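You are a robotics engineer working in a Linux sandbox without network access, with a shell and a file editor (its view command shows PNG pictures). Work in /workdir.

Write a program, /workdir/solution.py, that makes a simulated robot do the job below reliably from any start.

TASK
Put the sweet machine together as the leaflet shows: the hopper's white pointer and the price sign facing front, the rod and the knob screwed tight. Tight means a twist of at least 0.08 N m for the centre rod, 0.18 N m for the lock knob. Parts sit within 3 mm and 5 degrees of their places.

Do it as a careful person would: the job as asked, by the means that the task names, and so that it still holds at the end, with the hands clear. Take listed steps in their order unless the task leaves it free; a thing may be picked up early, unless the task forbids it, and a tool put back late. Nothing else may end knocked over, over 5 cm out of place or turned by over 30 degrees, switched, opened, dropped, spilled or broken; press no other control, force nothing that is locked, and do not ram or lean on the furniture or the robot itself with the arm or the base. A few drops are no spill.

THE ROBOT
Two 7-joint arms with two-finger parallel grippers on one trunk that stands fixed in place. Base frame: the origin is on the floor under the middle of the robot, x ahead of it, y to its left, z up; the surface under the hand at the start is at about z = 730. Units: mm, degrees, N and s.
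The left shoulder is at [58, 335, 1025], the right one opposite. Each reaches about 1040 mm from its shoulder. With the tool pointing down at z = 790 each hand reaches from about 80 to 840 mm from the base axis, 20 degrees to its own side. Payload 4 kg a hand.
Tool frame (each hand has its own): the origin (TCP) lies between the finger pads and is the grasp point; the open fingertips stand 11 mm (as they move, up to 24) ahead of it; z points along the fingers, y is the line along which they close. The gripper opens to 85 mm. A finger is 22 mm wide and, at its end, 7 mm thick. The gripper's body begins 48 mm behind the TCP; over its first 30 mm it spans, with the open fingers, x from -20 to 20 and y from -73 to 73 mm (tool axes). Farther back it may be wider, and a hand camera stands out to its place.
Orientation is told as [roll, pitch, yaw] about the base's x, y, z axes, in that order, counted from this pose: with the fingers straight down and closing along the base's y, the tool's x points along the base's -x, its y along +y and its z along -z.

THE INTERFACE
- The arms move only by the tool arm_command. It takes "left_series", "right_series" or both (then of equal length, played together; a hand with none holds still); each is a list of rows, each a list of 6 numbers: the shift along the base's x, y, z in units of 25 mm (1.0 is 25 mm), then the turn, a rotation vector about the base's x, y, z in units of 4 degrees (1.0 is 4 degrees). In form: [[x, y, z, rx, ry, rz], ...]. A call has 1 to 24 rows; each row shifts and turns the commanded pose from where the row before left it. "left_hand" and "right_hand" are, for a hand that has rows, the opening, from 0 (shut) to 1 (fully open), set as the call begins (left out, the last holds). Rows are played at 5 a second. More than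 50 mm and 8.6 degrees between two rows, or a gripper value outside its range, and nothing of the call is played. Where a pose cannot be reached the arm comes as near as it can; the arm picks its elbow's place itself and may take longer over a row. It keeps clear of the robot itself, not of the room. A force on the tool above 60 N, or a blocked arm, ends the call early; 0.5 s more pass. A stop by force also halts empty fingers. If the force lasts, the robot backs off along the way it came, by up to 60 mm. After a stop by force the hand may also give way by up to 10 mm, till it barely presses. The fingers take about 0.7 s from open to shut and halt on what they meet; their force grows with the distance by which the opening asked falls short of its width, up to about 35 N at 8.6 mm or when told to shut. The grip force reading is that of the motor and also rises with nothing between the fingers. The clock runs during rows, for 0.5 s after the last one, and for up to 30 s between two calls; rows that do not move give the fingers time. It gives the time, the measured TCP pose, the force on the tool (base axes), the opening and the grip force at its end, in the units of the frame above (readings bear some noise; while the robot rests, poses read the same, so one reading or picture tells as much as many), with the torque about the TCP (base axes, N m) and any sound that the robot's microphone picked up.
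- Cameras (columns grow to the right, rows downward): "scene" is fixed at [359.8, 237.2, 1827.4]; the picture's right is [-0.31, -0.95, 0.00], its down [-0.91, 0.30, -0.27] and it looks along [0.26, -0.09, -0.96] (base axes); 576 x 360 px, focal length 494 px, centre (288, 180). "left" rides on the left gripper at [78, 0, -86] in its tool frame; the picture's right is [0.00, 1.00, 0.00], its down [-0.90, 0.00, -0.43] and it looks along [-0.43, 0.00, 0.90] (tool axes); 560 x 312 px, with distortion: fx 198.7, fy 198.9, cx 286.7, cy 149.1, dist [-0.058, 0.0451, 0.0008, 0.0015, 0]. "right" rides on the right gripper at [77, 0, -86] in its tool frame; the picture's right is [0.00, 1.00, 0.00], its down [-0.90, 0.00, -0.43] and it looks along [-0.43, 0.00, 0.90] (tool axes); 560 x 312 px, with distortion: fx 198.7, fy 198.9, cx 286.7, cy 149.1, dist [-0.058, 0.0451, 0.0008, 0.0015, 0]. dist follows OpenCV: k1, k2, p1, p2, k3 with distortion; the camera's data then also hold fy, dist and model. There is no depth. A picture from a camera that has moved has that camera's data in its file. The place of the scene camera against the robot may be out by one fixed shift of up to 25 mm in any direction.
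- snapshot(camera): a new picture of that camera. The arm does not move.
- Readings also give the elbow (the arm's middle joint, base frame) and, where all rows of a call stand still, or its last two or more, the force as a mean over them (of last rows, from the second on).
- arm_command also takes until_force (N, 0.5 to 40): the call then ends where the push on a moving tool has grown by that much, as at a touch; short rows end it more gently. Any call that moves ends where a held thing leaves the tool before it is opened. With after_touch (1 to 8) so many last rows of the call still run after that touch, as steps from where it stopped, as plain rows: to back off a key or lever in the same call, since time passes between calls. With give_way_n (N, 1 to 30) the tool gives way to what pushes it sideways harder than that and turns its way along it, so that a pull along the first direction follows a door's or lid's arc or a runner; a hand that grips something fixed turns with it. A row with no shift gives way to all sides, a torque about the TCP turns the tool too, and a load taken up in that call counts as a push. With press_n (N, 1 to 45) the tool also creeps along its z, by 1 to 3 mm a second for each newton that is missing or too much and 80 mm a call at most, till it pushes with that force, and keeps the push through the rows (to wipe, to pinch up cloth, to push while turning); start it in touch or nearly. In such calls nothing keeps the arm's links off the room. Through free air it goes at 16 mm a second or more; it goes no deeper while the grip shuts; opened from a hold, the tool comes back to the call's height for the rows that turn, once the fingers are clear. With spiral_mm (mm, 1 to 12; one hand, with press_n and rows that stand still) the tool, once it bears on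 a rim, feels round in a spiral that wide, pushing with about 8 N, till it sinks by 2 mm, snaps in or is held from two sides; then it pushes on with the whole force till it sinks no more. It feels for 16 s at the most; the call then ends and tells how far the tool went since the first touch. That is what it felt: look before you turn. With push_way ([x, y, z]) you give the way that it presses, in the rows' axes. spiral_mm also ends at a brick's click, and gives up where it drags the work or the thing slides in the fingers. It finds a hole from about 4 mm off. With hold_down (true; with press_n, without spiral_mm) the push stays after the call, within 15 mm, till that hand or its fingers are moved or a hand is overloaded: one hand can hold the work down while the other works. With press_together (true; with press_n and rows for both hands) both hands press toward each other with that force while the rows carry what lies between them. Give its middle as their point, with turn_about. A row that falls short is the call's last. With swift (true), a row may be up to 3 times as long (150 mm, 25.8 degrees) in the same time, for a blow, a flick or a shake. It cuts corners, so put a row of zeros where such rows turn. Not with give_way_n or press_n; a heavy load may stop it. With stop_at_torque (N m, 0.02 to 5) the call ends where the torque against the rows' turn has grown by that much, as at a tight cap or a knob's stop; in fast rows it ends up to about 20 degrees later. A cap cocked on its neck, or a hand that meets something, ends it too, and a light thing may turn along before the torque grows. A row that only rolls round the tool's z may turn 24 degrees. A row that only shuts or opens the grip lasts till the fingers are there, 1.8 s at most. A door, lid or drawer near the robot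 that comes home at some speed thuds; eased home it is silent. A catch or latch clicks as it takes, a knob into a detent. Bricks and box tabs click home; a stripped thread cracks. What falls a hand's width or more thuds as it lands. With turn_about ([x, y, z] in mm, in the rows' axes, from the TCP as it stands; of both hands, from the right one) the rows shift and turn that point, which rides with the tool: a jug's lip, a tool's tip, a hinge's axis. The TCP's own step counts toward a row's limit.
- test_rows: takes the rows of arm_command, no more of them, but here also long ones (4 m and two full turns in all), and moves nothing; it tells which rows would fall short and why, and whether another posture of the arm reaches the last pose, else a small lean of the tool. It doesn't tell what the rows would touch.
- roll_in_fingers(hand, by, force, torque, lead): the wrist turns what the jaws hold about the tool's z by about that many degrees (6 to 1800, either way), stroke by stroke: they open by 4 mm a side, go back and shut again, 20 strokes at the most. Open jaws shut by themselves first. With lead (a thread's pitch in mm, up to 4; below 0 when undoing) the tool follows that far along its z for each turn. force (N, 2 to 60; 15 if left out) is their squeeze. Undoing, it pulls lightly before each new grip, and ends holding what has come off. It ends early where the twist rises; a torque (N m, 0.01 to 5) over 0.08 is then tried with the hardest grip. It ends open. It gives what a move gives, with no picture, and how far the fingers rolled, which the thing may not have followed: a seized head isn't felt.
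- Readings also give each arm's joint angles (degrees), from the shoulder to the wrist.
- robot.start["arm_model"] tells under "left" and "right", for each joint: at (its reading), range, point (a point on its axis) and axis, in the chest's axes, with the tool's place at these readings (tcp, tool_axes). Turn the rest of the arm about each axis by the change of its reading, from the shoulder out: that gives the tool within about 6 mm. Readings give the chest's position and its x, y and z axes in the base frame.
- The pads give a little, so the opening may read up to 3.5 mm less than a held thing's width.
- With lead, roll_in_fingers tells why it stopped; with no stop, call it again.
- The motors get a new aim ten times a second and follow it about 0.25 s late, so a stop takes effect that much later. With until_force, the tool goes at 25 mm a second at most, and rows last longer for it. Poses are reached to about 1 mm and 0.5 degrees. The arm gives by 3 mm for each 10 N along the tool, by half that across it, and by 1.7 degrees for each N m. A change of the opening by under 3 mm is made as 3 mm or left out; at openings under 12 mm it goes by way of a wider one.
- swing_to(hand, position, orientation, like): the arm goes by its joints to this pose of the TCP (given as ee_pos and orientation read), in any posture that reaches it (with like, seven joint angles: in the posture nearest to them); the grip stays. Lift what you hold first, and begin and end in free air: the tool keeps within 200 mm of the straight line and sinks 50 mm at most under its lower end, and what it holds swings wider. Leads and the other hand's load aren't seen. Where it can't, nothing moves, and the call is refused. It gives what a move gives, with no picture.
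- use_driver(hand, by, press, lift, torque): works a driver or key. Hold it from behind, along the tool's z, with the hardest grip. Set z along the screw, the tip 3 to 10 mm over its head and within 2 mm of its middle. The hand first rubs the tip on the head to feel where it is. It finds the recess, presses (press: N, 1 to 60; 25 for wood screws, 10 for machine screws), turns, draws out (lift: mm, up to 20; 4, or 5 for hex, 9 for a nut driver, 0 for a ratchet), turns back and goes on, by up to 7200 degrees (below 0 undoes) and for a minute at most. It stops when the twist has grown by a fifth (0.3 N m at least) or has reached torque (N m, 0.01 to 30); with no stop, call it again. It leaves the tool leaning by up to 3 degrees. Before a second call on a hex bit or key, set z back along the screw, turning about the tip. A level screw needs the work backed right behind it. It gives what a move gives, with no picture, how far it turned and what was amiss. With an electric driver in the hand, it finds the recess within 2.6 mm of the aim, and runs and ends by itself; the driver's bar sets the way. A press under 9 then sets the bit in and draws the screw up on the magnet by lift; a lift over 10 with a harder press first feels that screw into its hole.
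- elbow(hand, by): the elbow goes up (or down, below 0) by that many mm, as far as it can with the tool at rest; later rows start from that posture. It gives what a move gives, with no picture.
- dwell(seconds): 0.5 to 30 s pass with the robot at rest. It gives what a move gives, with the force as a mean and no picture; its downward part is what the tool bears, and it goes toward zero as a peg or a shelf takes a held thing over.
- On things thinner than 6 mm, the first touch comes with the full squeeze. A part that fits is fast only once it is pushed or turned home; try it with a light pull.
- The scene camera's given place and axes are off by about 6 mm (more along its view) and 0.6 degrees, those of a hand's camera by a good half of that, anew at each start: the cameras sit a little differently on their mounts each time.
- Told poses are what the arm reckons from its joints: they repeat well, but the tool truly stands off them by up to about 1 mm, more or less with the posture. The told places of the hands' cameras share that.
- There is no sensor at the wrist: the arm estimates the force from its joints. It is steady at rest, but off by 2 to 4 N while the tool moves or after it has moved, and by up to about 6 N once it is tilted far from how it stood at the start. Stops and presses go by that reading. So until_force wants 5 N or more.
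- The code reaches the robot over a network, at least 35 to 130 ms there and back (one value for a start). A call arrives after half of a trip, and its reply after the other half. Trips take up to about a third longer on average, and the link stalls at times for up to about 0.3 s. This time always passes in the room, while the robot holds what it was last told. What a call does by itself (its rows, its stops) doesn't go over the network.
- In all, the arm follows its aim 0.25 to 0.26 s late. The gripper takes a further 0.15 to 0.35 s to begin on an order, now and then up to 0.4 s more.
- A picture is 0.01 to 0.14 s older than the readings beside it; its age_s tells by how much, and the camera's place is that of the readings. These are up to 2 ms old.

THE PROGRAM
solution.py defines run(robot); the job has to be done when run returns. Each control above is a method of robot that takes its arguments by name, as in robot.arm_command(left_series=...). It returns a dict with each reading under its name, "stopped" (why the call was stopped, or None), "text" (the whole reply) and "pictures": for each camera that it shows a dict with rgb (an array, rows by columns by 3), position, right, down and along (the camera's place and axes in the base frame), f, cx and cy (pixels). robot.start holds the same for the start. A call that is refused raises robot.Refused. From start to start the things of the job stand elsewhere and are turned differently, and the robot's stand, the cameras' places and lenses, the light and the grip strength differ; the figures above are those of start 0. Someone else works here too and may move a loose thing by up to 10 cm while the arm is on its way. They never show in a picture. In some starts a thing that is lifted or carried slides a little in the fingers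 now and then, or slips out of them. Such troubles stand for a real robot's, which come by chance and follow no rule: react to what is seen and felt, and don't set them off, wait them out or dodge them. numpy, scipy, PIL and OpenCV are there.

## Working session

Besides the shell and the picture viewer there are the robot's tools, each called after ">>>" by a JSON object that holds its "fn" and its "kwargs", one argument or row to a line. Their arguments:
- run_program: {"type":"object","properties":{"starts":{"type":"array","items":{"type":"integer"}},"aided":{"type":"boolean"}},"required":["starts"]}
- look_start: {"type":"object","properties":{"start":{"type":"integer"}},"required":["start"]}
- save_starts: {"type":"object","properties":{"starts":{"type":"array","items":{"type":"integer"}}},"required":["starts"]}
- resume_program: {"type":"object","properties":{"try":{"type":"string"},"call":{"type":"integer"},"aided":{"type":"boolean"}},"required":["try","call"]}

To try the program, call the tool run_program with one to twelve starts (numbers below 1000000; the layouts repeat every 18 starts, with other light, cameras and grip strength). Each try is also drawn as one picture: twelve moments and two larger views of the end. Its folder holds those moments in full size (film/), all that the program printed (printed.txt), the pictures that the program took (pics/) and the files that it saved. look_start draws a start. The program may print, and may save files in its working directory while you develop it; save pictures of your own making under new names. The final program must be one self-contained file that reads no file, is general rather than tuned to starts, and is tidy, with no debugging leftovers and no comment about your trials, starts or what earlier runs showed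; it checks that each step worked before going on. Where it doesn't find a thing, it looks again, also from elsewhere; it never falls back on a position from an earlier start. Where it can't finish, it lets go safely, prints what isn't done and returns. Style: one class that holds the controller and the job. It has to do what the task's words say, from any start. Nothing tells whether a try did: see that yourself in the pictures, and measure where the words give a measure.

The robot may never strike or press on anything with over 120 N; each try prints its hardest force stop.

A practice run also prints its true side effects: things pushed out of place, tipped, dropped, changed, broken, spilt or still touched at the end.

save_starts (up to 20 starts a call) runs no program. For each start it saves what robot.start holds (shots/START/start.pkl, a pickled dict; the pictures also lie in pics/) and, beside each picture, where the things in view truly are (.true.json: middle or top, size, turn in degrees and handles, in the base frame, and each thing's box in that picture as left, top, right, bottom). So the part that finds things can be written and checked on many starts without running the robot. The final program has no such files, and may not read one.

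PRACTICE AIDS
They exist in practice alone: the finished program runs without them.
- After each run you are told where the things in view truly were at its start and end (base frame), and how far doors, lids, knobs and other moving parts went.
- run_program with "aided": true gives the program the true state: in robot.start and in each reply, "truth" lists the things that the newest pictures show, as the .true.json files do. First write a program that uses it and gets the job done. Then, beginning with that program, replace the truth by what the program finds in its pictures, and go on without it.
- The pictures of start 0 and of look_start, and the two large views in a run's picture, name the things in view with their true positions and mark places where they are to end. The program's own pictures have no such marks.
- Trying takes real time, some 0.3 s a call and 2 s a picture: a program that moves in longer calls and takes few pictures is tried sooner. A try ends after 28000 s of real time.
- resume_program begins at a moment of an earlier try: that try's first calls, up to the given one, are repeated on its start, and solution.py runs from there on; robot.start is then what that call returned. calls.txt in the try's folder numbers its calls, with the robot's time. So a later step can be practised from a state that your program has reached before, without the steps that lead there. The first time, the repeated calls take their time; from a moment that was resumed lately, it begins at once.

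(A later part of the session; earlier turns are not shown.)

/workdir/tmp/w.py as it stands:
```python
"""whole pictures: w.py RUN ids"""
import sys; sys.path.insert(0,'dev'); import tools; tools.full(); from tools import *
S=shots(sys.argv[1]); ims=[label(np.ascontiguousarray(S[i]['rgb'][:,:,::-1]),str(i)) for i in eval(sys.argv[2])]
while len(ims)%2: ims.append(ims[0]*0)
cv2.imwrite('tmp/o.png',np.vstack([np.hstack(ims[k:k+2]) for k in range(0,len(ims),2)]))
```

```bash
cd /workdir && cat dev/b2_search.py; export OMP_NUM_THREADS=1; python tmp/w.py 033_start55 "(128,129,130,131,132,133)"
```

```text
# ---------------------------------------------------------------- searching the table

WORKTOP = np.array([[150.0, -750.0], [1140.0, 750.0]])
RESTING = (5, 5, 0.5, 0.6, 0.6, 7)
PERCHED = (5, 5, 3, 4, 4, 7)
SNUG = (1, 1, 0.5, 1.5, 1.5, 2)
HUES = ("red", "yellow", "blue", "green")


def tint_of(colours, tint, valid):
    """How well each colour agrees with the tint, given that most of the valid ones are the table's grey.

    A shady thing is grey, but looks dark as long as it stands.
    """
    grey = np.median(colours[valid], 0) + 1
    balance = np.median(colours[valid] / (colours[valid].mean(-1, keepdims=True) + 1), 0) + 1e-3
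    r, g, b = np.moveaxis(colours / balance / (colours.max(-1, keepdims=True) + 15), -1, 0)
    hues = [r - np.maximum(g, b), np.minimum(r, g) - b, (b - r) * 0.6, g - np.maximum(r, b)]
    if tint in HUES:
        return np.clip((hues[HUES.index(tint)] - 0.05) / 0.13, 0, 1)
    plain = np.clip((0.24 - np.max(hues, 0)) / 0.1, 0, 1)
    light = np.where(valid, colours.mean(-1), grey.mean())
    ratio = (light + 1) / (cv2.medianBlur(light.astype(np.uint8), 51) + 1.0)
    shades = dict(dark=(0.85 - ratio) / 0.2, shady=(0.85 - ratio) / 0.2,
                  white=np.maximum(ratio - 1, light / 255 - 0.85) / 0.12)
    return plain * np.clip(shades.get(tint, 1.0), 0, 1)


def shadow(sheet, solids, pose):
    """The cells of the sheet that the solids cover, as seen from its camera."""
    mask = np.zeros(sheet.size[::-1], np.uint8)
    for corners in (piece for solid in solids for piece in solid.pieces):
        rays = apply(pose, corners) - sheet.eye
        cells = (sheet.eye + rays * (TABLE - sheet.eye[2]) / np.minimum(rays[:, 2:], -5))[:, :2] - sheet.corner
        cv2.fillConvexPoly(mask, cv2.convexHull(np.int32(cells / sheet.cell * 8)), 1, shift=3)
    return mask


def lay_out(view, area, cell):
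    """A sheet: the view laid on the table's plane, with its edges' directions as doubled angles."""
    size = tuple(np.int32((area[1] - area[0]) / cell))
    sheet = Record(view=view, eye=eye_of(view)[:3, 3], corner=area[0] + cell / 2, cell=cell, size=size)
    steps = [low + (np.arange(2 * count) + 0.5) * cell / 2 for low, count in zip(area[0], size)]
    places = np.stack(np.meshgrid(*steps, [TABLE]), -1)[:, :, 0]
    pixels = np.array([np.float32(project(view, row)) for row in np.array_split(places.reshape(-1, 3), 4)])
    pixels = pixels.reshape(*places.shape[:2], 2)
    colours = sample(view.smooth, pixels)
    dx, dy = (cv2.Sobel(np.sqrt(colours + 4), cv2.CV_32F, k, 1 - k, scale=2) for k in (1, 0))
    energy = (dx * dx + dy * dy).sum(2)
    edges = np.dstack([(dy * dy - dx * dx).sum(2), -(2 * dx * dy).sum(2)])
    edges /= (energy + (2 * view.grain + 1) ** 2)[..., None]
    sheet.edges, sheet.clutter, sheet.colours = (cv2.resize(image, size, interpolation=cv2.INTER_AREA)
                                                 for image in (edges, np.float32(energy > 120), colours))
    steepness = -unit(places[::2, ::2] - sheet.eye)[..., 2]
    free = ~widened(shadow(sheet, view.gripper.seen, view.tool), 3)
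    sheet.weight = np.float32(np.clip((steepness - 0.5) / 0.3, 0, 1) * in_frame(view, pixels[::2, ::2]) * free)
    return sheet


def layer(sheets, evidence, height, pad):
    """The sheets' mean evidence for a level plane at that height, with a border of pad cells."""
    total = 0.0
    for sheet, image in zip(sheets, evidence):
        scale = max((sheet.eye[2] - height) / (sheet.eye[2] - TABLE), 0.01)
        foot = (sheet.eye[:2] - sheet.corner) / sheet.cell
        total = total + cv2.warpAffine(image, np.c_[np.eye(2) * scale, foot * (1 - scale) + pad],
                                       np.add(sheet.size, 2 * pad))
    return [np.ascontiguousarray(total[..., k] / (total[..., 3] + 0.4)) for k in range(3)]


def template(body, rest):
    """Level edges of the resting body, weighted by how often they show from above, and points within it."""
    points, tangents = apply(rest, body.points), body.tangents @ rest[:3, :3].T
    usable = np.flatnonzero((np.abs(tangents[:, 2]) < 0.92) & (points[:, 2] < TABLE + 175))
    eyes = [(0, 0), (200, 0), (-200, 0), (0, 200), (0, -200)]
    weights = np.mean([~hidden(body, rest, points[usable], [*eye, TABLE + 430]) for eye in eyes], 0) ** 2
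    chosen = usable[np.searchsorted(np.cumsum(weights), (np.arange(60) + 0.5) / 60 * weights.sum())]
    inside = np.random.default_rng(0).uniform(body.low, body.high, (4000, 3))
    inside = apply(rest, inside[distance(body.solids, inside) < 0])
    return points[chosen], tangents[chosen], inside[inside[:, 2] < points[chosen, 2].max()][:20]


def proposals(sheets, evidence, body, rests, period):
    """Poses at which the body's edges and tint match the sheets best, the best first."""
    cell, (columns, rows) = sheets[0].cell, sheets[0].size
    found = []
    for rest in rests:
        points, tangents, inside = template(body, rest)
        radius = norm(np.vstack([points, inside])[:, :2]).max()
        layers, pad = {}, int(radius / cell) + 2
        span = period if abs(rest[2, 2]) > 0.99 else 360

        def shifted(point, channel):
            column, row, level = np.int32(np.round((point - TABLE * UP) / [cell, cell, 1.7 * cell])) + [pad, pad, 0]
            if level not in layers:
                layers[level] = layer(sheets, evidence, TABLE + level * 1.7 * cell, pad)
            return layers[level][channel][row:row + rows, column:column + columns]

        for angle in np.linspace(0, span, int(np.ceil(np.radians(span) * radius / cell / 1.7)), endpoint=False):
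            turned = turn("z", angle)
            tinted = np.mean([shifted(point, 2) for point in apply(turned, inside)], 0)
            met = np.zeros_like(tinted)
            for point, tangent in zip(apply(turned, points), apply(turned, tangents)):
                doubled = 2 * np.radians(heading(tangent))
                for channel, share in enumerate((np.cos(doubled), np.sin(doubled))):
                    cv2.scaleAdd(shifted(point, channel), share / len(points), met, met)
            score = met * (0.25 + tinted)
            for _ in range(2):
                _, best, _, peak = cv2.minMaxLoc(score)
                found.append((best, shift(*(sheets[0].corner + np.multiply(peak, cell))) @ turned @ rest))
                cv2.circle(score, peak, 5, 0, -1)
    kept = []
    for score, pose in sorted(found, key=lambda pair: -pair[0]):
        changes = [difference(other @ shift(*body.middle), pose @ shift(*body.middle)) for other in kept]
        near = [change for change in changes if norm(change[:3]) < 25]
        if len(near) < 5 and all(norm(change[:3]) > 10 or norm(change[3:]) > 20 for change in near):
            kept.append(pose)
        if len(kept) == 14 or score < 0.4 * max(found, key=lambda pair: pair[0])[0]:
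            break
    return kept


def moved(pose, body, step):
    """The pose, shifted and turned about the body's middle, in the outer axes."""
    middle = apply(pose, body.middle)
    return shift(*middle) @ twist(step) @ shift(*-middle) @ pose


def nearest_views(views, body, pose):
    middle = apply(pose, body.middle)
    views = [view for view in views if in_frame(view, project(view, middle), -2 * body.high[0] / 3)]
    return sorted(views, key=lambda view: norm(view.told[:3, 3] - middle))[:5]


def refine(views, body, pose, blockers, prior, spreads=(3, 2, 1.5, 1, 1, 0.8), doubtful=False):
    """The pose that fits the nearest views best, and the share of the body's edges that they show there."""
    views = nearest_views(views, body, pose)
    step, share = fit([(view, body, blockers) for view in views],
                      lambda step: [moved(pose, body, step)] * len(views), prior, spreads, doubtful)
    return moved(pose, body, step), share


def widened(mask, cells):
    return cv2.dilate(mask, np.ones((2 * cells + 1, 2 * cells + 1))) > 0


def lying(body, tilted, height=0.0):
    """The tilted body, with its middle over the origin and its lowest corner that high over the table."""
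    pose = tilted @ shift(*-body.middle)
    return shift(z=TABLE + 0.3 + height - apply(pose, body.corners)[:, 2].min()) @ pose


def perches(body, rests):
    """The rests, raised onto something or leaning on it."""
    ways = [("x", 0, 9), ("x", 0, 18)] + [(axis, side * angle, height) for axis in "xy" for side in (-1, 1)
                                          for angle, height in ((12, 0), (12, 12), (26, 0), (48, 0))]
    return [lying(body, turn(axis, angle) @ shift(*-rest[:3, 3]) @ rest, height)
            for rest in rests for axis, angle, height in ways]


def apart(body, pose, other):
    """How far the body's middle moves from one pose to the other."""
    return norm(apply(pose, body.middle) - apply(other, body.middle))


def alike(pose, other):
    """Whether two poses have the same side up at the same height."""
    return norm((pose[2] - other[2]) * [1, 1, 1, 0.03]) < 0.1


def showing_through(views, body, pose, known):
    """The share of the known bodies' edges that show although the body would hide them at this pose."""
    met, count = 0.0, 25
    for (other, where), view in itertools.product(known, views):
        if room([(body, shift(z=30) @ pose), (body, shift(z=15) @ pose)], [(other, where)], 35.0) < 35:
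            points, tangents = visible_edges(view, other, where)
            behind = hidden(body, pose, apply(where, points), eye_of(view)[:3, 3])
            if behind.any():
                _, _, steps, contrast, _ = edge_profiles(view, other, where, points[behind], tangents[behind], 3)
                met, count = met + nearest_edges(steps, contrast, 1.0)[1].sum(), count + behind.sum()
    return met / count


def running_on(views, body, pose, known):
    """The share of the body's edges that show one length farther on as well, as the table's edge would."""
    size = body.high - body.low
    length = size * (size == size.max())
    tallies = np.array([[edges_met(view, body, pose @ shift(*way * length), known) for view in views]
                        for way in (-1, 1)]).sum(1)
    return (tallies[:, 0] / (tallies[:, 1] + 10)).max()


def search(sheets, thing, known, guesses, lost):
    """The likeliest poses of the thing, each with a score up to 1, leaving out what the known bodies explain.

    guesses are (weight, pose, prior). A thing that was lost at a point may lie on any side, and near there
    on something else.
    """
    body, views, whole, unexplained = thing.body, [sheet.view for sheet in sheets], [], []
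    tint = "grey" if lost is not None and body.tint == "shady" else body.tint
    for sheet in sheets:
        tinted = tint_of(sheet.colours, tint, sheet.weight > 0)
        whole.append(np.float32(np.dstack([sheet.edges, tinted, np.ones_like(tinted)]) * sheet.weight[..., None]))
        covered = sum(shadow(sheet, other.solids, pose) for other, pose in known) + np.zeros_like(tinted)
        unexplained.append(whole[-1] * ~widened(covered, 1)[..., None])

    def rated(weight, guess, evidence, prior):
        pose, share = refine(views, body, guess, known, prior, doubtful=True)
        within, around, area = np.zeros(4), np.array([0, 0, 1.0]), 1
        for sheet, image, rest in zip(sheets, evidence, unexplained):
            mask = shadow(sheet, body.solids, pose)
            band = widened(mask, int(20 / sheet.cell)) & ~widened(mask, 2)
            within += image[mask > 0].sum(0)
            around += rest[band, 3] @ sheet.clutter[band], *rest[band, 2:].sum(0)
            area = max(area, mask.sum())
        clutter, spill, _ = around / around[2]
        plain = np.clip(1.15 - 2.5 * clutter, 0.4, 1) * np.clip(1.1 - 2 * spill * (body.tint in HUES), 0.3, 1)
        shown = min(0.4 + 0.5 * within[3] / area, 1)
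        tinted = 0.2 + 0.8 * within[2] / (within[3] + 1)
        solid = 1.0 if room([(body, pose)], known, 0.0) > -3 else 0.5
        score = weight * share / body.clarity * plain * shown * tinted * solid
        if score > 0.2:
            near = nearest_views(views, body, pose)
            if prior is not SNUG:
                score *= np.clip(1.3 - 1.3 * showing_through(near, body, pose, known), 0.4, 1)
            if thing.slim and pose[2, 2] < 0.9:
                score *= np.clip(1.5 - running_on(near, body, pose, known) / share, 0.4, 1)
        if prior is PERCHED:
            score *= np.exp(-(norm((apply(pose, body.middle) - lost)[:2]) / 300) ** 4)
        return score, pose

    def tried(weight, rests, evidence, prior):
        return [rated(weight, guess, evidence, prior)
                for guess in proposals(sheets, evidence, body, rests, thing.period)]

    found = [rated(weight, guess, whole, prior) for weight, guess, prior in guesses]
    found += tried(1.0, thing.rests, unexplained, RESTING)
    if lost is not None:
        found += tried(0.95, thing.tumbles, unexplained, RESTING)
        if max(score for score, _ in found) < 0.55 and np.max(sheets[0].size) < 200:
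            found += tried(0.88, perches(body, thing.rests + thing.tumbles), whole, PERCHED)
    return found


def convincing(thing, found):
    """Whether the best candidate is good and has no rival that lies or stands otherwise."""
    def same(pose):
        for twin in thing.badge.twins if thing.badge else [np.eye(4)]:
            change = difference(*(there @ shift(*thing.body.middle) for there in (found[0][1] @ twin, pose)))
            if norm(change[:3]) < 8 and norm([*change[3:5], wrap(change[5], thing.period)]) < 12:
                return True
        return False

    return bool(found) and found[0][0] > 0.47 and all(same(pose) for score, pose in found if score > 0.85 * found[0][0])


def fit_part(sightings, frames, pose, pivot, prior, starts, gripped=True):
    """The pose that fits best, and its share: near the given one, unless one of the starts leads to a clearly better.

    starts are steps about the pivot. frames take a pose from the first view's reckoning to that of each view.
    A gripped part slides more readily than it swings.
    """
    fits, tallies, doubts = [], [], []
    for start, spread, doubt in [(0, np.minimum(prior, 1), 0)] + [(start, prior, 0.05) for start in starts]:
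        def place(step):
            return [frame @ pivot @ twist(step + start) @ inverse(pivot) @ pose for frame in frames]

        step, share = fit(sightings, place, spread, (4, 3, 2, 1.5, 1, 1, 0.8, 0.8))
        fits.append((place(step)[0], share))
        tallies.append([edges_met(view, body, there, cover)
                        for (view, body, cover), there in zip(sightings, place(step))])
        doubts.append(doubt + gripped * min(abs((step + start)[0]) + norm((step + start)[3:]), 15) / 100)
    met, total = np.moveaxis(tallies, -1, 0)
    weights = 1 / (total.max(0) + 40)
    return fits[np.argmax((met - 0.2 * total) @ weights / (total.max(0) @ weights + 1e-9) - doubts)]
```

View /workdir/tmp/o.png

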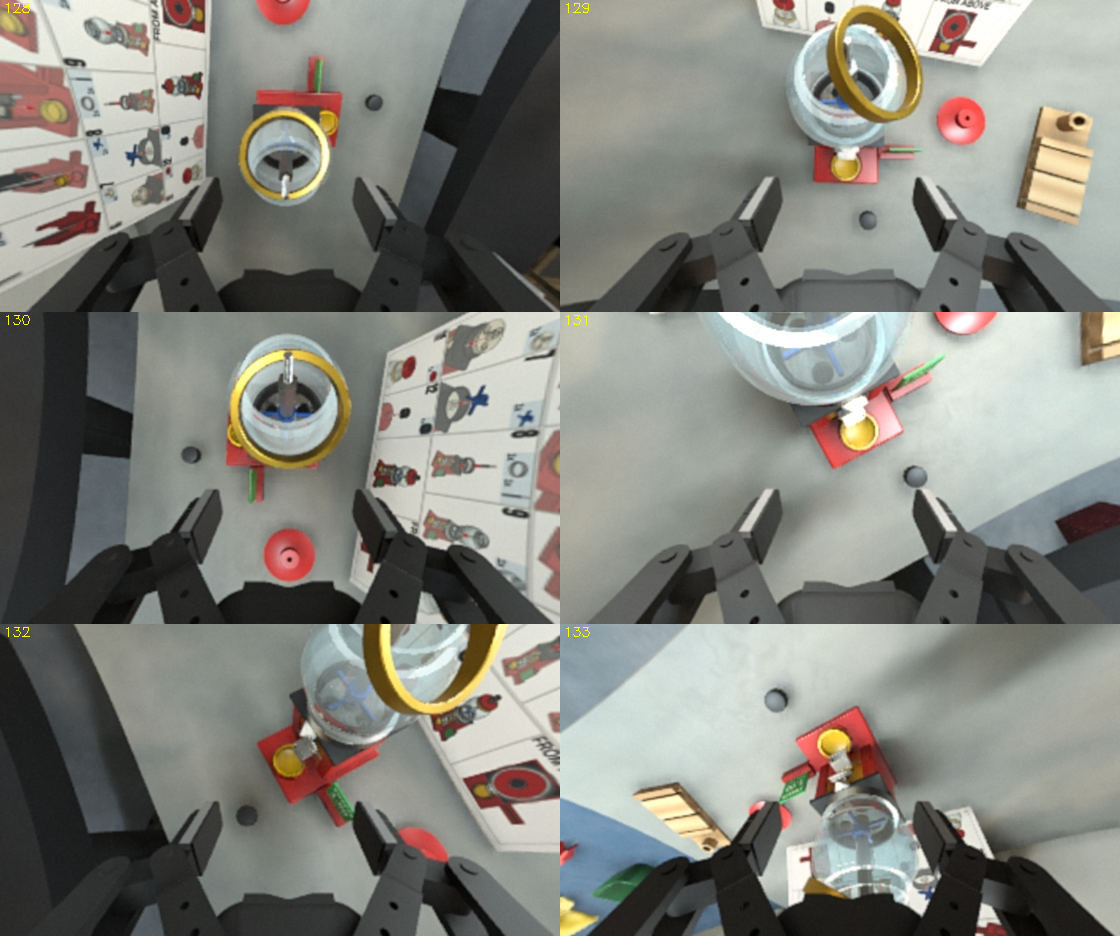

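```bash
cd /workdir && cat dev/e_plan.py
```

```text
# ---------------------------------------------------------------- reaching and planning

HANDS = ("left", "right")
CANTS = np.array([0, -8, 8, -15, 15])  # how far the fingers may be askew on a part at the end of the reach


def other_hand(hand):
    return HANDS[hand == "left"]


def side_of(hand):
    return 1 if hand == "left" else -1


def parking(hand):
    return shift(420, side_of(hand) * 520, TABLE + 330) @ turn("z", 180 + side_of(hand) * 27) @ DOWN


def looking_at(point, facing, lean, span):
    """The tool's pose whose camera has the point before it, over the fingers."""
    return shift(*point) @ turn("z", facing) @ turn("y", lean) @ DOWN @ shift(*-(CAMERA + span * SIGHT))


def make_arm(model, chest):
    shoulder, elbow, wrist = np.array(model["point"])[[1, 3, 5]]
    return Record(shoulder=shoulder + chest, upper=norm(elbow - shoulder), fore=norm(wrist - elbow),
                  hand=norm(np.array(model["tcp"]) - wrist),
                  roll_sign=-np.sign(np.dot(model["axis"][6], model["tool_axes"][2])))


def posture(arm, poses):
    """With the elbow up: the wrist's distance from the shoulder, its bearing, its bend and the hand's roll."""
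    pointing = poses[..., :3, 2]
    span = poses[..., :3, 3] - arm.hand * pointing - arm.shoulder
    reach = norm(span)
    along = np.minimum((reach ** 2 + arm.upper ** 2 - arm.fore ** 2) / (2 * reach), arm.upper)[..., None]
    above = np.cross(unit(span), unit(np.cross(UP, span)))
    forearm = unit(span - along * unit(span) - np.sqrt(arm.upper ** 2 - along ** 2) * above)
    hinge = np.cross(forearm, pointing)
    bend = np.arctan2(norm(hinge), (forearm * pointing).sum(-1))
    roll = np.arctan2((poses[..., :3, 0] * hinge).sum(-1), -(poses[..., :3, 1] * hinge).sum(-1))
    return reach, np.degrees(np.arctan2(span[..., 1], span[..., 0])), np.degrees(bend), np.degrees(roll)


def strain(arm, poses, rolling=True):
    """How near the poses are to the arm's limits: 0 at ease, infinite out of reach."""
    reach, bearing, bend, roll = posture(arm, poses)
    total = 0.0
    for value, easy, limit in ((reach, 680, 727), (-reach, -330, -270), (bend, 95, 114), (-bend, -30, -12),
                               (np.abs(roll) * rolling, 125, 166), (np.abs(bearing), 80, 110)):
        share = np.maximum(value - easy, 0) / (limit - easy)
        total = total + np.where(share > 1, np.inf, 2 * share ** 2)
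    return total


def within_reach(arm, pose, reach=715.0):
    """The pose, drawn level toward the shoulder as far as the arm needs."""
    span = pose[:3, 3] - arm.hand * pose[:3, 2] - arm.shoulder
    excess = norm(span[:2]) - np.sqrt(max(reach ** 2 - span[2] ** 2, 0))
    return shift(*-unit(span[:2]) * max(excess, 0)) @ pose


def to_coordinates(arm, pose, roll=None):
    """Position, lean and turn of the tool, the turn counted as the last joint makes it."""
    _, bearing, _, usual = posture(arm, pose)
    lean = unit(np.cross(-UP, pose[:3, 2]))[:2] * np.degrees(np.arccos(np.clip(-pose[2, 2], -1, 1)))
    wound = bearing + 180 + (usual if roll is None else roll)
    facing = heading(-(twist([0, 0, 0, *-lean, 0]) @ pose)[:2, 0])
    return np.r_[pose[:3, 3], lean, wound + wrap(facing - wound)]


def from_coordinates(values):
    return twist([*values[:5], 0]) @ turn("z", values[5]) @ DOWN


def sweep(corners, step, angle=8.0, tight=lambda pose: False):
    """Poses along the straight lines between coordinates; four times as many where it is tight."""
    poses = []
    for a, b in zip(corners, corners[1:]):
        count = int(np.ceil(max(norm((b - a)[:3]) / step, norm((b - a)[3:]) / angle)))
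        marks = np.linspace(a, b, count + 1)
        for here, there in zip(marks, marks[1:]):
            parts = 4 if tight(from_coordinates(here)) or tight(from_coordinates(there)) else 1
            poses += [from_coordinates(values) for values in np.linspace(here, there, parts + 1)[1:]]
    return poses


def room(bodies, obstacles, enough=20.0):
    """The least gap between any of the placed bodies and the obstacles or the table."""
    gap = enough
    for body, pose in bodies:
        points = apply(pose, body.points)
        low, high = points.min(0), points.max(0)
        gap = min(gap, low[2] - TABLE)
        for other, where in obstacles:
            centre = apply(where, (other.low + other.high) / 2)
            if norm(centre - np.clip(centre, low, high)) < norm(other.high - other.low) / 2 + gap:
                gap = clearance(body, pose, other, where, gap)
    return gap


def route(arm, start, roll, end, load, obstacles):
    """A way of the tool from start to end that keeps its load, (body, pose in the tool), clear."""
    first, last = to_coordinates(arm, start, roll), to_coordinates(arm, end)

    def gap_at(pose):
        return room([(body, pose @ offset) for body, offset in load], obstacles, 30.0)

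    at_ends = gap_at(start), gap_at(end)
    best, step, stretched = None, 40.0 / len(load), np.isinf(strain(arm, start, rolling=False))
    for detour, height in itertools.product((0, 150), range(0, 401, 50)):
        corners = [first]
        for share, values in ((0, first), (0.5, (first + last) / 2), (1, last)):
            raised = np.r_[values[0] - detour * (share == 0.5), values[1], max(values[2], TABLE + height), values[3:]]
            raised[:3] = within_reach(arm, from_coordinates(raised), 722)[:3, 3]
            corners.append(raised)
        corners.append(last)
        poses = sweep(corners, 15.0, 6.0)
        if not poses:
            return []
        beyond = np.isinf(strain(arm, np.array(poses), rolling=False))
        if beyond[beyond.argmin() * stretched:].any():
            continue
        worst = np.inf
        for pose in poses:
            wanted = min(25.0, *(gap - 1 + max(norm((pose - there)[:2, 3]) - 5, 0) / 3
                                 for gap, there in zip(at_ends, (start, end))))
            gap = gap_at(pose)
            worst = min(worst, gap - wanted if gap > min(4, *at_ends) - 1 else -np.inf)
            if worst < -15:
                break
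        if worst >= -15 and (best is None or worst > best[0]):
            best = worst, corners
        if worst >= 0:
            break
    return sweep(best[1], step, tight=lambda pose: gap_at(pose) < 14) if best else None


def cheapest_chain(taking, leaving, passing, goals, legs=4):
    """The cheapest carries from place 0 to a goal, each as (way of holding, place); no place means a hand-over.

    taking and leaving are costs by place and way, passing by the giver's and the taker's way.
    """
    holding, history, best = taking[0], [], (np.inf, None)
    for _ in range(legs):
        options = holding + leaving + 6.0
        arrival, bringing = options.min(1), options.argmin(1)
        goal = goals[arrival[goals].argmin()]
        if arrival[goal] < best[0]:
            chain = [(bringing[goal], goal)]
            for sources, ways in history[::-1]:
                source = sources[chain[0][0]]
                chain.insert(0, (ways[source], source) if source < len(ways) else (source - len(ways), None))
            best = arrival[goal], chain
        if best[0] <= holding.min() + 12.0:
            break
        onward = np.vstack([arrival[:, None] + taking, holding[:, None] + passing])
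        holding = onward.min(0)
        history.append((onward.argmin(0), bringing))
    return best[1]


def passing_costs(ways):
    """A first guess at the cost of each hand-over, and a number that is the same for hand-overs of like shape."""
    poses = np.array([grasp.pose for _, grasp in ways])
    pads = [np.array([apply(grasp.pose, (0, side * (grasp.width / 2 + 4), fingertip(grasp.width) - 10))
                      for _, grasp in ways]) for side in (-1, 1)]
    gaps = np.min([cdist(a, b) for a in pads for b in pads], 0)
    angles = np.degrees(np.arccos(np.clip(poses[:, :3, 2] @ poses[:, :3, 2].T, -1, 1)))
    left = np.array([hand == "left" for hand, _ in ways])
    possible = (left[:, None] != left) & (angles > 75) & (gaps > 17)
    shapes = ([1.3, 2.1, 0.7, 0] @ np.linalg.inv(poses)) @ (poses @ [37, 59, 83, 1]).T * np.where(left, 1, -1)
    return np.where(possible, 20 + ((angles - 115) / 30) ** 2 + 60 / gaps.clip(17), np.inf), shapes


def meeting(arms, body, ways, spots, obstacles):
    """The part's pose for a hand-over between two ways of holding it, if there is one."""
    for (_, staying), (_, moving) in itertools.permutations(ways):
        shut, wide = gripper_shape(round(staying.width)), gripper_shape(round(moving.opening))
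        states = [(gripper_shape(round(moving.width + 8)), 0)] + [(wide, back) for back in (0, 15, 35)]
        if any(clearance(shut, staying.pose, other, moving.pose @ shift(z=-back), 3.0) < 2 for other, back in states):
            return None
    grasps_of = dict(ways)
    across = unit(grasps_of["right"].pose[:3, 2] - grasps_of["left"].pose[:3, 2])
    aligned = turn("x", -np.degrees(np.arcsin(across[2]))) @ turn("z", 90 - heading(across)) @ shift(*-body.middle)
    turns = [turn("z", yaw) @ turn("x", tilt) @ turn("y", roll) @ aligned
             for yaw in range(-60, 61, 20) for tilt in (-20, 0, 20) for roll in range(0, 360, 20)]
    places = [shift(*spot, TABLE + height) for spot in spots for height in (130, 190, 250, 310)]
    poses = np.reshape(np.reshape(places, (-1, 1, 4, 4)) @ turns, (-1, 4, 4))
    costs = (poses[:, 2, 3] - TABLE) / 150
    for hand, grasp in ways:
        tools = poses @ grasp.pose
        costs += strain(arms[hand], tools) + strain(arms[hand], tools @ shift(z=-STANDOFF)) / 2
        costs += (1 + tools[:, 2, 2]) ** 2 + np.where(tools[:, 2, 3] - TABLE < 120 * (1.5 + tools[:, 2, 2]), np.inf, 0)
    for number in np.argsort(costs)[:200:4]:
        bodies = [(gripper_shape(85), poses[number] @ grasp.pose @ shift(z=-back))
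                  for _, grasp in ways for back in (0, STANDOFF)] + [(body, poses[number])]
        if costs[number] < 9 and room(bodies, obstacles, 30.0) >= 30:
            return poses[number]
    return None


def reach_costs(arms, ways, tools, raised):
    """The costs of taking and of leaving the part, by place and way."""
    leaning = np.degrees(np.arccos(np.clip(-tools[..., 2, 2], -1, 1)))
    leaving = np.where(leaning > 54, np.inf, (leaning / 25) ** 2 + (leaning / 38) ** 6)
    taking = np.zeros_like(leaving)
    for hand in HANDS:
        own = np.isfinite(leaving) & [way[0] == hand for way in ways]
        leaving[own] += np.maximum(strain(arms[hand], tools[own]), strain(arms[hand], raised[own]))
        taking[own] = strain(arms[hand], tools[own] @ shift(z=-STANDOFF)) / 2
    return taking + leaving, leaving


def plan(arms, part, pose, seat, spots, obstacles, held=None):
    """The next step of the best plan that brings the part to its seat, if need be by free spots and hand-overs.

    A step with a grasp is to take the part, from the other hand at a meeting; one without is to put it at a target.
    """
    ways = [(held.hand, held.grasp)] if held else []
    ways += [(hand, grasp) for hand in HANDS for grasp in part.grasps]
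    facings = ALL_ROUND if len(part.turns) < len(ALL_ROUND) else (0,)
    places = [pose] + [seat @ turn("z", angle) for angle in part.turns]
    goals = np.arange(1, len(places))
    places += [shift(*spot) @ turn("z", angle) @ rest for spot in spots for angle in facings for rest in part.stands]
    tools = np.array(places)[:, None] @ np.array([grasp.pose for _, grasp in ways])
    drops = np.array([max(grasp.ledge + 1.5 - part.seat[2, 3] - grasp.lowest, 0) for _, grasp in ways])
    tools[goals, :, 2, 3] += np.minimum(drops, part.entry)
    canted = np.array([shift(z=abs(angle) / 3) @ tools[0] @ turn("x", angle) for angle in CANTS])
    costs, _ = reach_costs(arms, ways, canted, shift(z=LIFT) @ canted)
    cants = (costs + CANTS[:, None] ** 2 / 7).argmin(0) * [not grasp.slack for _, grasp in ways]
    tools[0] = canted[cants, range(len(ways))]
    raised = tools.copy()
    raised[..., 2, 3] += LIFT
    raised[goals, :, 2, 3] += part.entry + part.hover - LIFT - np.minimum(drops, part.entry)
    taking, leaving = reach_costs(arms, ways, tools, raised)
    if part.screwed:
        for (angle, most), hand in itertools.product(((-65, 4), (-35, np.inf), (35, np.inf), (65, 4)), HANDS):
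            own = np.ix_(goals, [way[0] == hand for way in ways])
            turned = shift(z=6) @ about(seat[:3, 3], angle) @ tools[own]
            leaving[own] += np.minimum(strain(arms[hand], turned) / 2, most)
    leaving[goals] += np.where(np.isinf(drops), np.inf, [grasp.cost for _, grasp in ways])
    leaving[goals[-1] + 1:] += norm(np.array(places)[goals[-1] + 1:, None, :2, 3] - pose[:2, 3]) / 200
    taking[0] += CANTS[cants] ** 2 / 7
    taking[goals], leaving[0] = np.inf, np.inf
    passing, shapes = passing_costs(ways)
    same = np.unique(np.round(tools[..., :3, 1:] @ [100, 37, 1] + 0.123, 1).reshape(-1, 3), axis=0,
                     return_inverse=True)[1].reshape(taking.shape)
    checked, meetings = set(), {}
    if held:
        taking[0], taking[:, 0], passing[:, 0] = np.inf, np.inf, np.inf
        taking[0, 0], same[0, 0] = 0.0, -1
        checked.add(-1)
    while chain := cheapest_chain(taking, leaving, passing, goals):
        stops = [(0, chain[0][0]), chain[-1][::-1]]
        pairs = []
        for (way, place), (onward, _) in zip(chain, chain[1:]):
            stops += [(place, way), (place, onward)] * (place is not None)
            pairs += [(way, onward)] * (place is None and (way, onward) not in meetings)
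        stops = [stop for stop in stops if same[stop] not in checked]
        if stops:
            grasp, tool = ways[stops[0][1]][1], tools[stops[0]]
            wide = gripper_shape(round(grasp.opening))
            gap = room([(wide, tool @ shift(z=-grasp.slack)), (wide, raised[stops[0]]), (wide, tool @ shift(z=-30)),
                        (gripper_shape(round(grasp.width)), tool @ shift(z=-grasp.slack)),
                        (gripper_shape(85), tool @ shift(z=-STANDOFF))], obstacles, 8.0)
            checked.add(same[stops[0]])
            for costs in (taking, leaving):
                costs[same == same[stops[0]]] += np.inf if gap < 1 else 3 * (1 - gap / 8) ** 2
        elif pairs:
            meetings[pairs[0]] = meeting(arms, part.body, [ways[way] for way in pairs[0]], spots, obstacles)
            if meetings[pairs[0]] is None:
                passing[np.abs(shapes - shapes[pairs[0]]) < 1e-5] = np.inf
        elif not held:
            hand, grasp = ways[chain[0][0]]
            return Record(hand=hand, grasp=grasp, approach=inverse(pose) @ tools[0, chain[0][0]])
        elif chain[0][1] is None:
            hand, grasp = ways[chain[1][0]]
            return Record(hand=hand, grasp=grasp, approach=grasp.pose, meeting=meetings[0, chain[1][0]])
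        else:
            return Record(grasp=None, target=places[chain[0][1]], final=len(chain) == 1, drop=drops[0])
    return None


def plan_drag(arms, body, pose, obstacles, inland):
    """A hand, the pose at which its shut fingers touch a low body's middle, and a way on which it slides free."""
    def steps(way):
        return np.linspace(0 * way, way, int(norm(way) / 4))

    def trouble(way):
        gaps = [min(clearance(body, shift(*step) @ pose, other, where, 60.0) for other, where in obstacles)
                for step in steps(way)]
        return norm(way) / 8 + gaps[0] - gaps[-1] + 2 * np.maximum(min(gaps[0], 3) - np.array(gaps), 0).sum()

    middle, shut = apply(pose, body.middle), gripper_shape(0)
    column = np.mgrid[-8:9:2, -8:9:2, TABLE:TABLE + 120].reshape(3, -1).T + middle * [1, 1, 0]
    top = max(column[distance(body.solids, apply(inverse(pose), column)) < 0.5, 2], default=TABLE + 9)
    if top > TABLE + 45 or apply(pose, body.corners)[:, 2].min() > TABLE + 14:
        return None
    touches = []
    for facing, axis, lean in itertools.product(range(0, 360, 15), "xy", (-30, -15, 0, 15, 30)):
        touch = turn("z", facing) @ turn(axis, lean) @ DOWN @ shift(z=-fingertip(0))
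        touch = shift(*middle[:2], top - apply(touch, shut.corners)[:, 2].min()) @ touch
        if clearance(shut, shift(z=5) @ touch, body, pose, 0.0) >= 0 and room([(shut, touch)], obstacles, 1.0) >= 1:
            touches += [(hand, touch, (lean / 20) ** 2) for hand in HANDS]
    ways = [length * turn("z", angle)[:3, 0] for length in (45, 80, 120) for angle in range(0, 360, 15)]
    ways = [(trouble(way), way) for way in ways if inland(middle + way) > min(inland(middle), 20)]
    for way in [way for cost, way in sorted(ways, key=lambda pair: pair[0]) if cost < 40]:
        costs = [cost + max(strain(arms[hand], shift(*end) @ touch) for end in (STANDOFF * UP, way, 0 * way))
                 for hand, touch, cost in touches]
        for number in np.argsort(costs)[:np.isfinite(costs).sum()]:
            hand, touch, _ = touches[number]
            stops = [(shut, shift(*step) @ touch) for step in [*(steps(way) + 4 * UP), 30 * UP, STANDOFF * UP]]
            if room(stops, obstacles, 3.0) >= 3:
                return Record(hand=hand, touch=touch, way=way, depth=max(top - TABLE - 6, 3))
    return None


def spare_place(arm, load, poses, obstacles):
    """Of the poses for the held part, the one that the arm reaches best with room for the fingers, if any."""
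    tools = np.array(poses) @ inverse(load[1][1])
    costs = strain(arm, tools) + strain(arm, shift(z=LIFT) @ tools) + 40 * (1 + tools[:, 2, 2]) ** 2
    for number in np.argsort(costs):
        bodies = [(load[0][0], tools[number] @ shift(z=-3)), (gripper_shape(85), tools[number] @ shift(z=-STANDOFF))]
        if costs[number] < 15 and room(bodies, obstacles, 2.0) >= 1:
            return poses[number]
    return None


# ---------------------------------------------------------------- feeling for a seat
# The chances are kept on a grid of errors in x, y and yaw.

ERRORS = np.stack(np.meshgrid(*[np.linspace(-6, 6, 41)] * 2, np.linspace(-5, 5, 21), indexing="ij"), -1)


def first_chances(centre, angle, spreads):
    """Chances round a centre, with spreads along the heading angle, across it and in yaw."""
    return (1 + (((ERRORS - centre) @ turn("z", angle)[:3, :3] / spreads) ** 2).sum(-1) / 4) ** -3.5


def after_miss(chances, tried, keyed, play=0.85):
    """The chances once a part has caught at the tried errors."""
    gaps = np.min([norm((ERRORS - error) * [1, 1, keyed / 1.5]) for error in tried], 0)
    return chances * (1 - 0.9 * np.exp(-(gaps / play) ** 4))


def likeliest(chances, keyed):
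    summed = gaussian_filter(chances, (1.2, 1.2, 0.8 * keyed))
    return ERRORS[np.unravel_index(summed.argmax(), summed.shape)]
```

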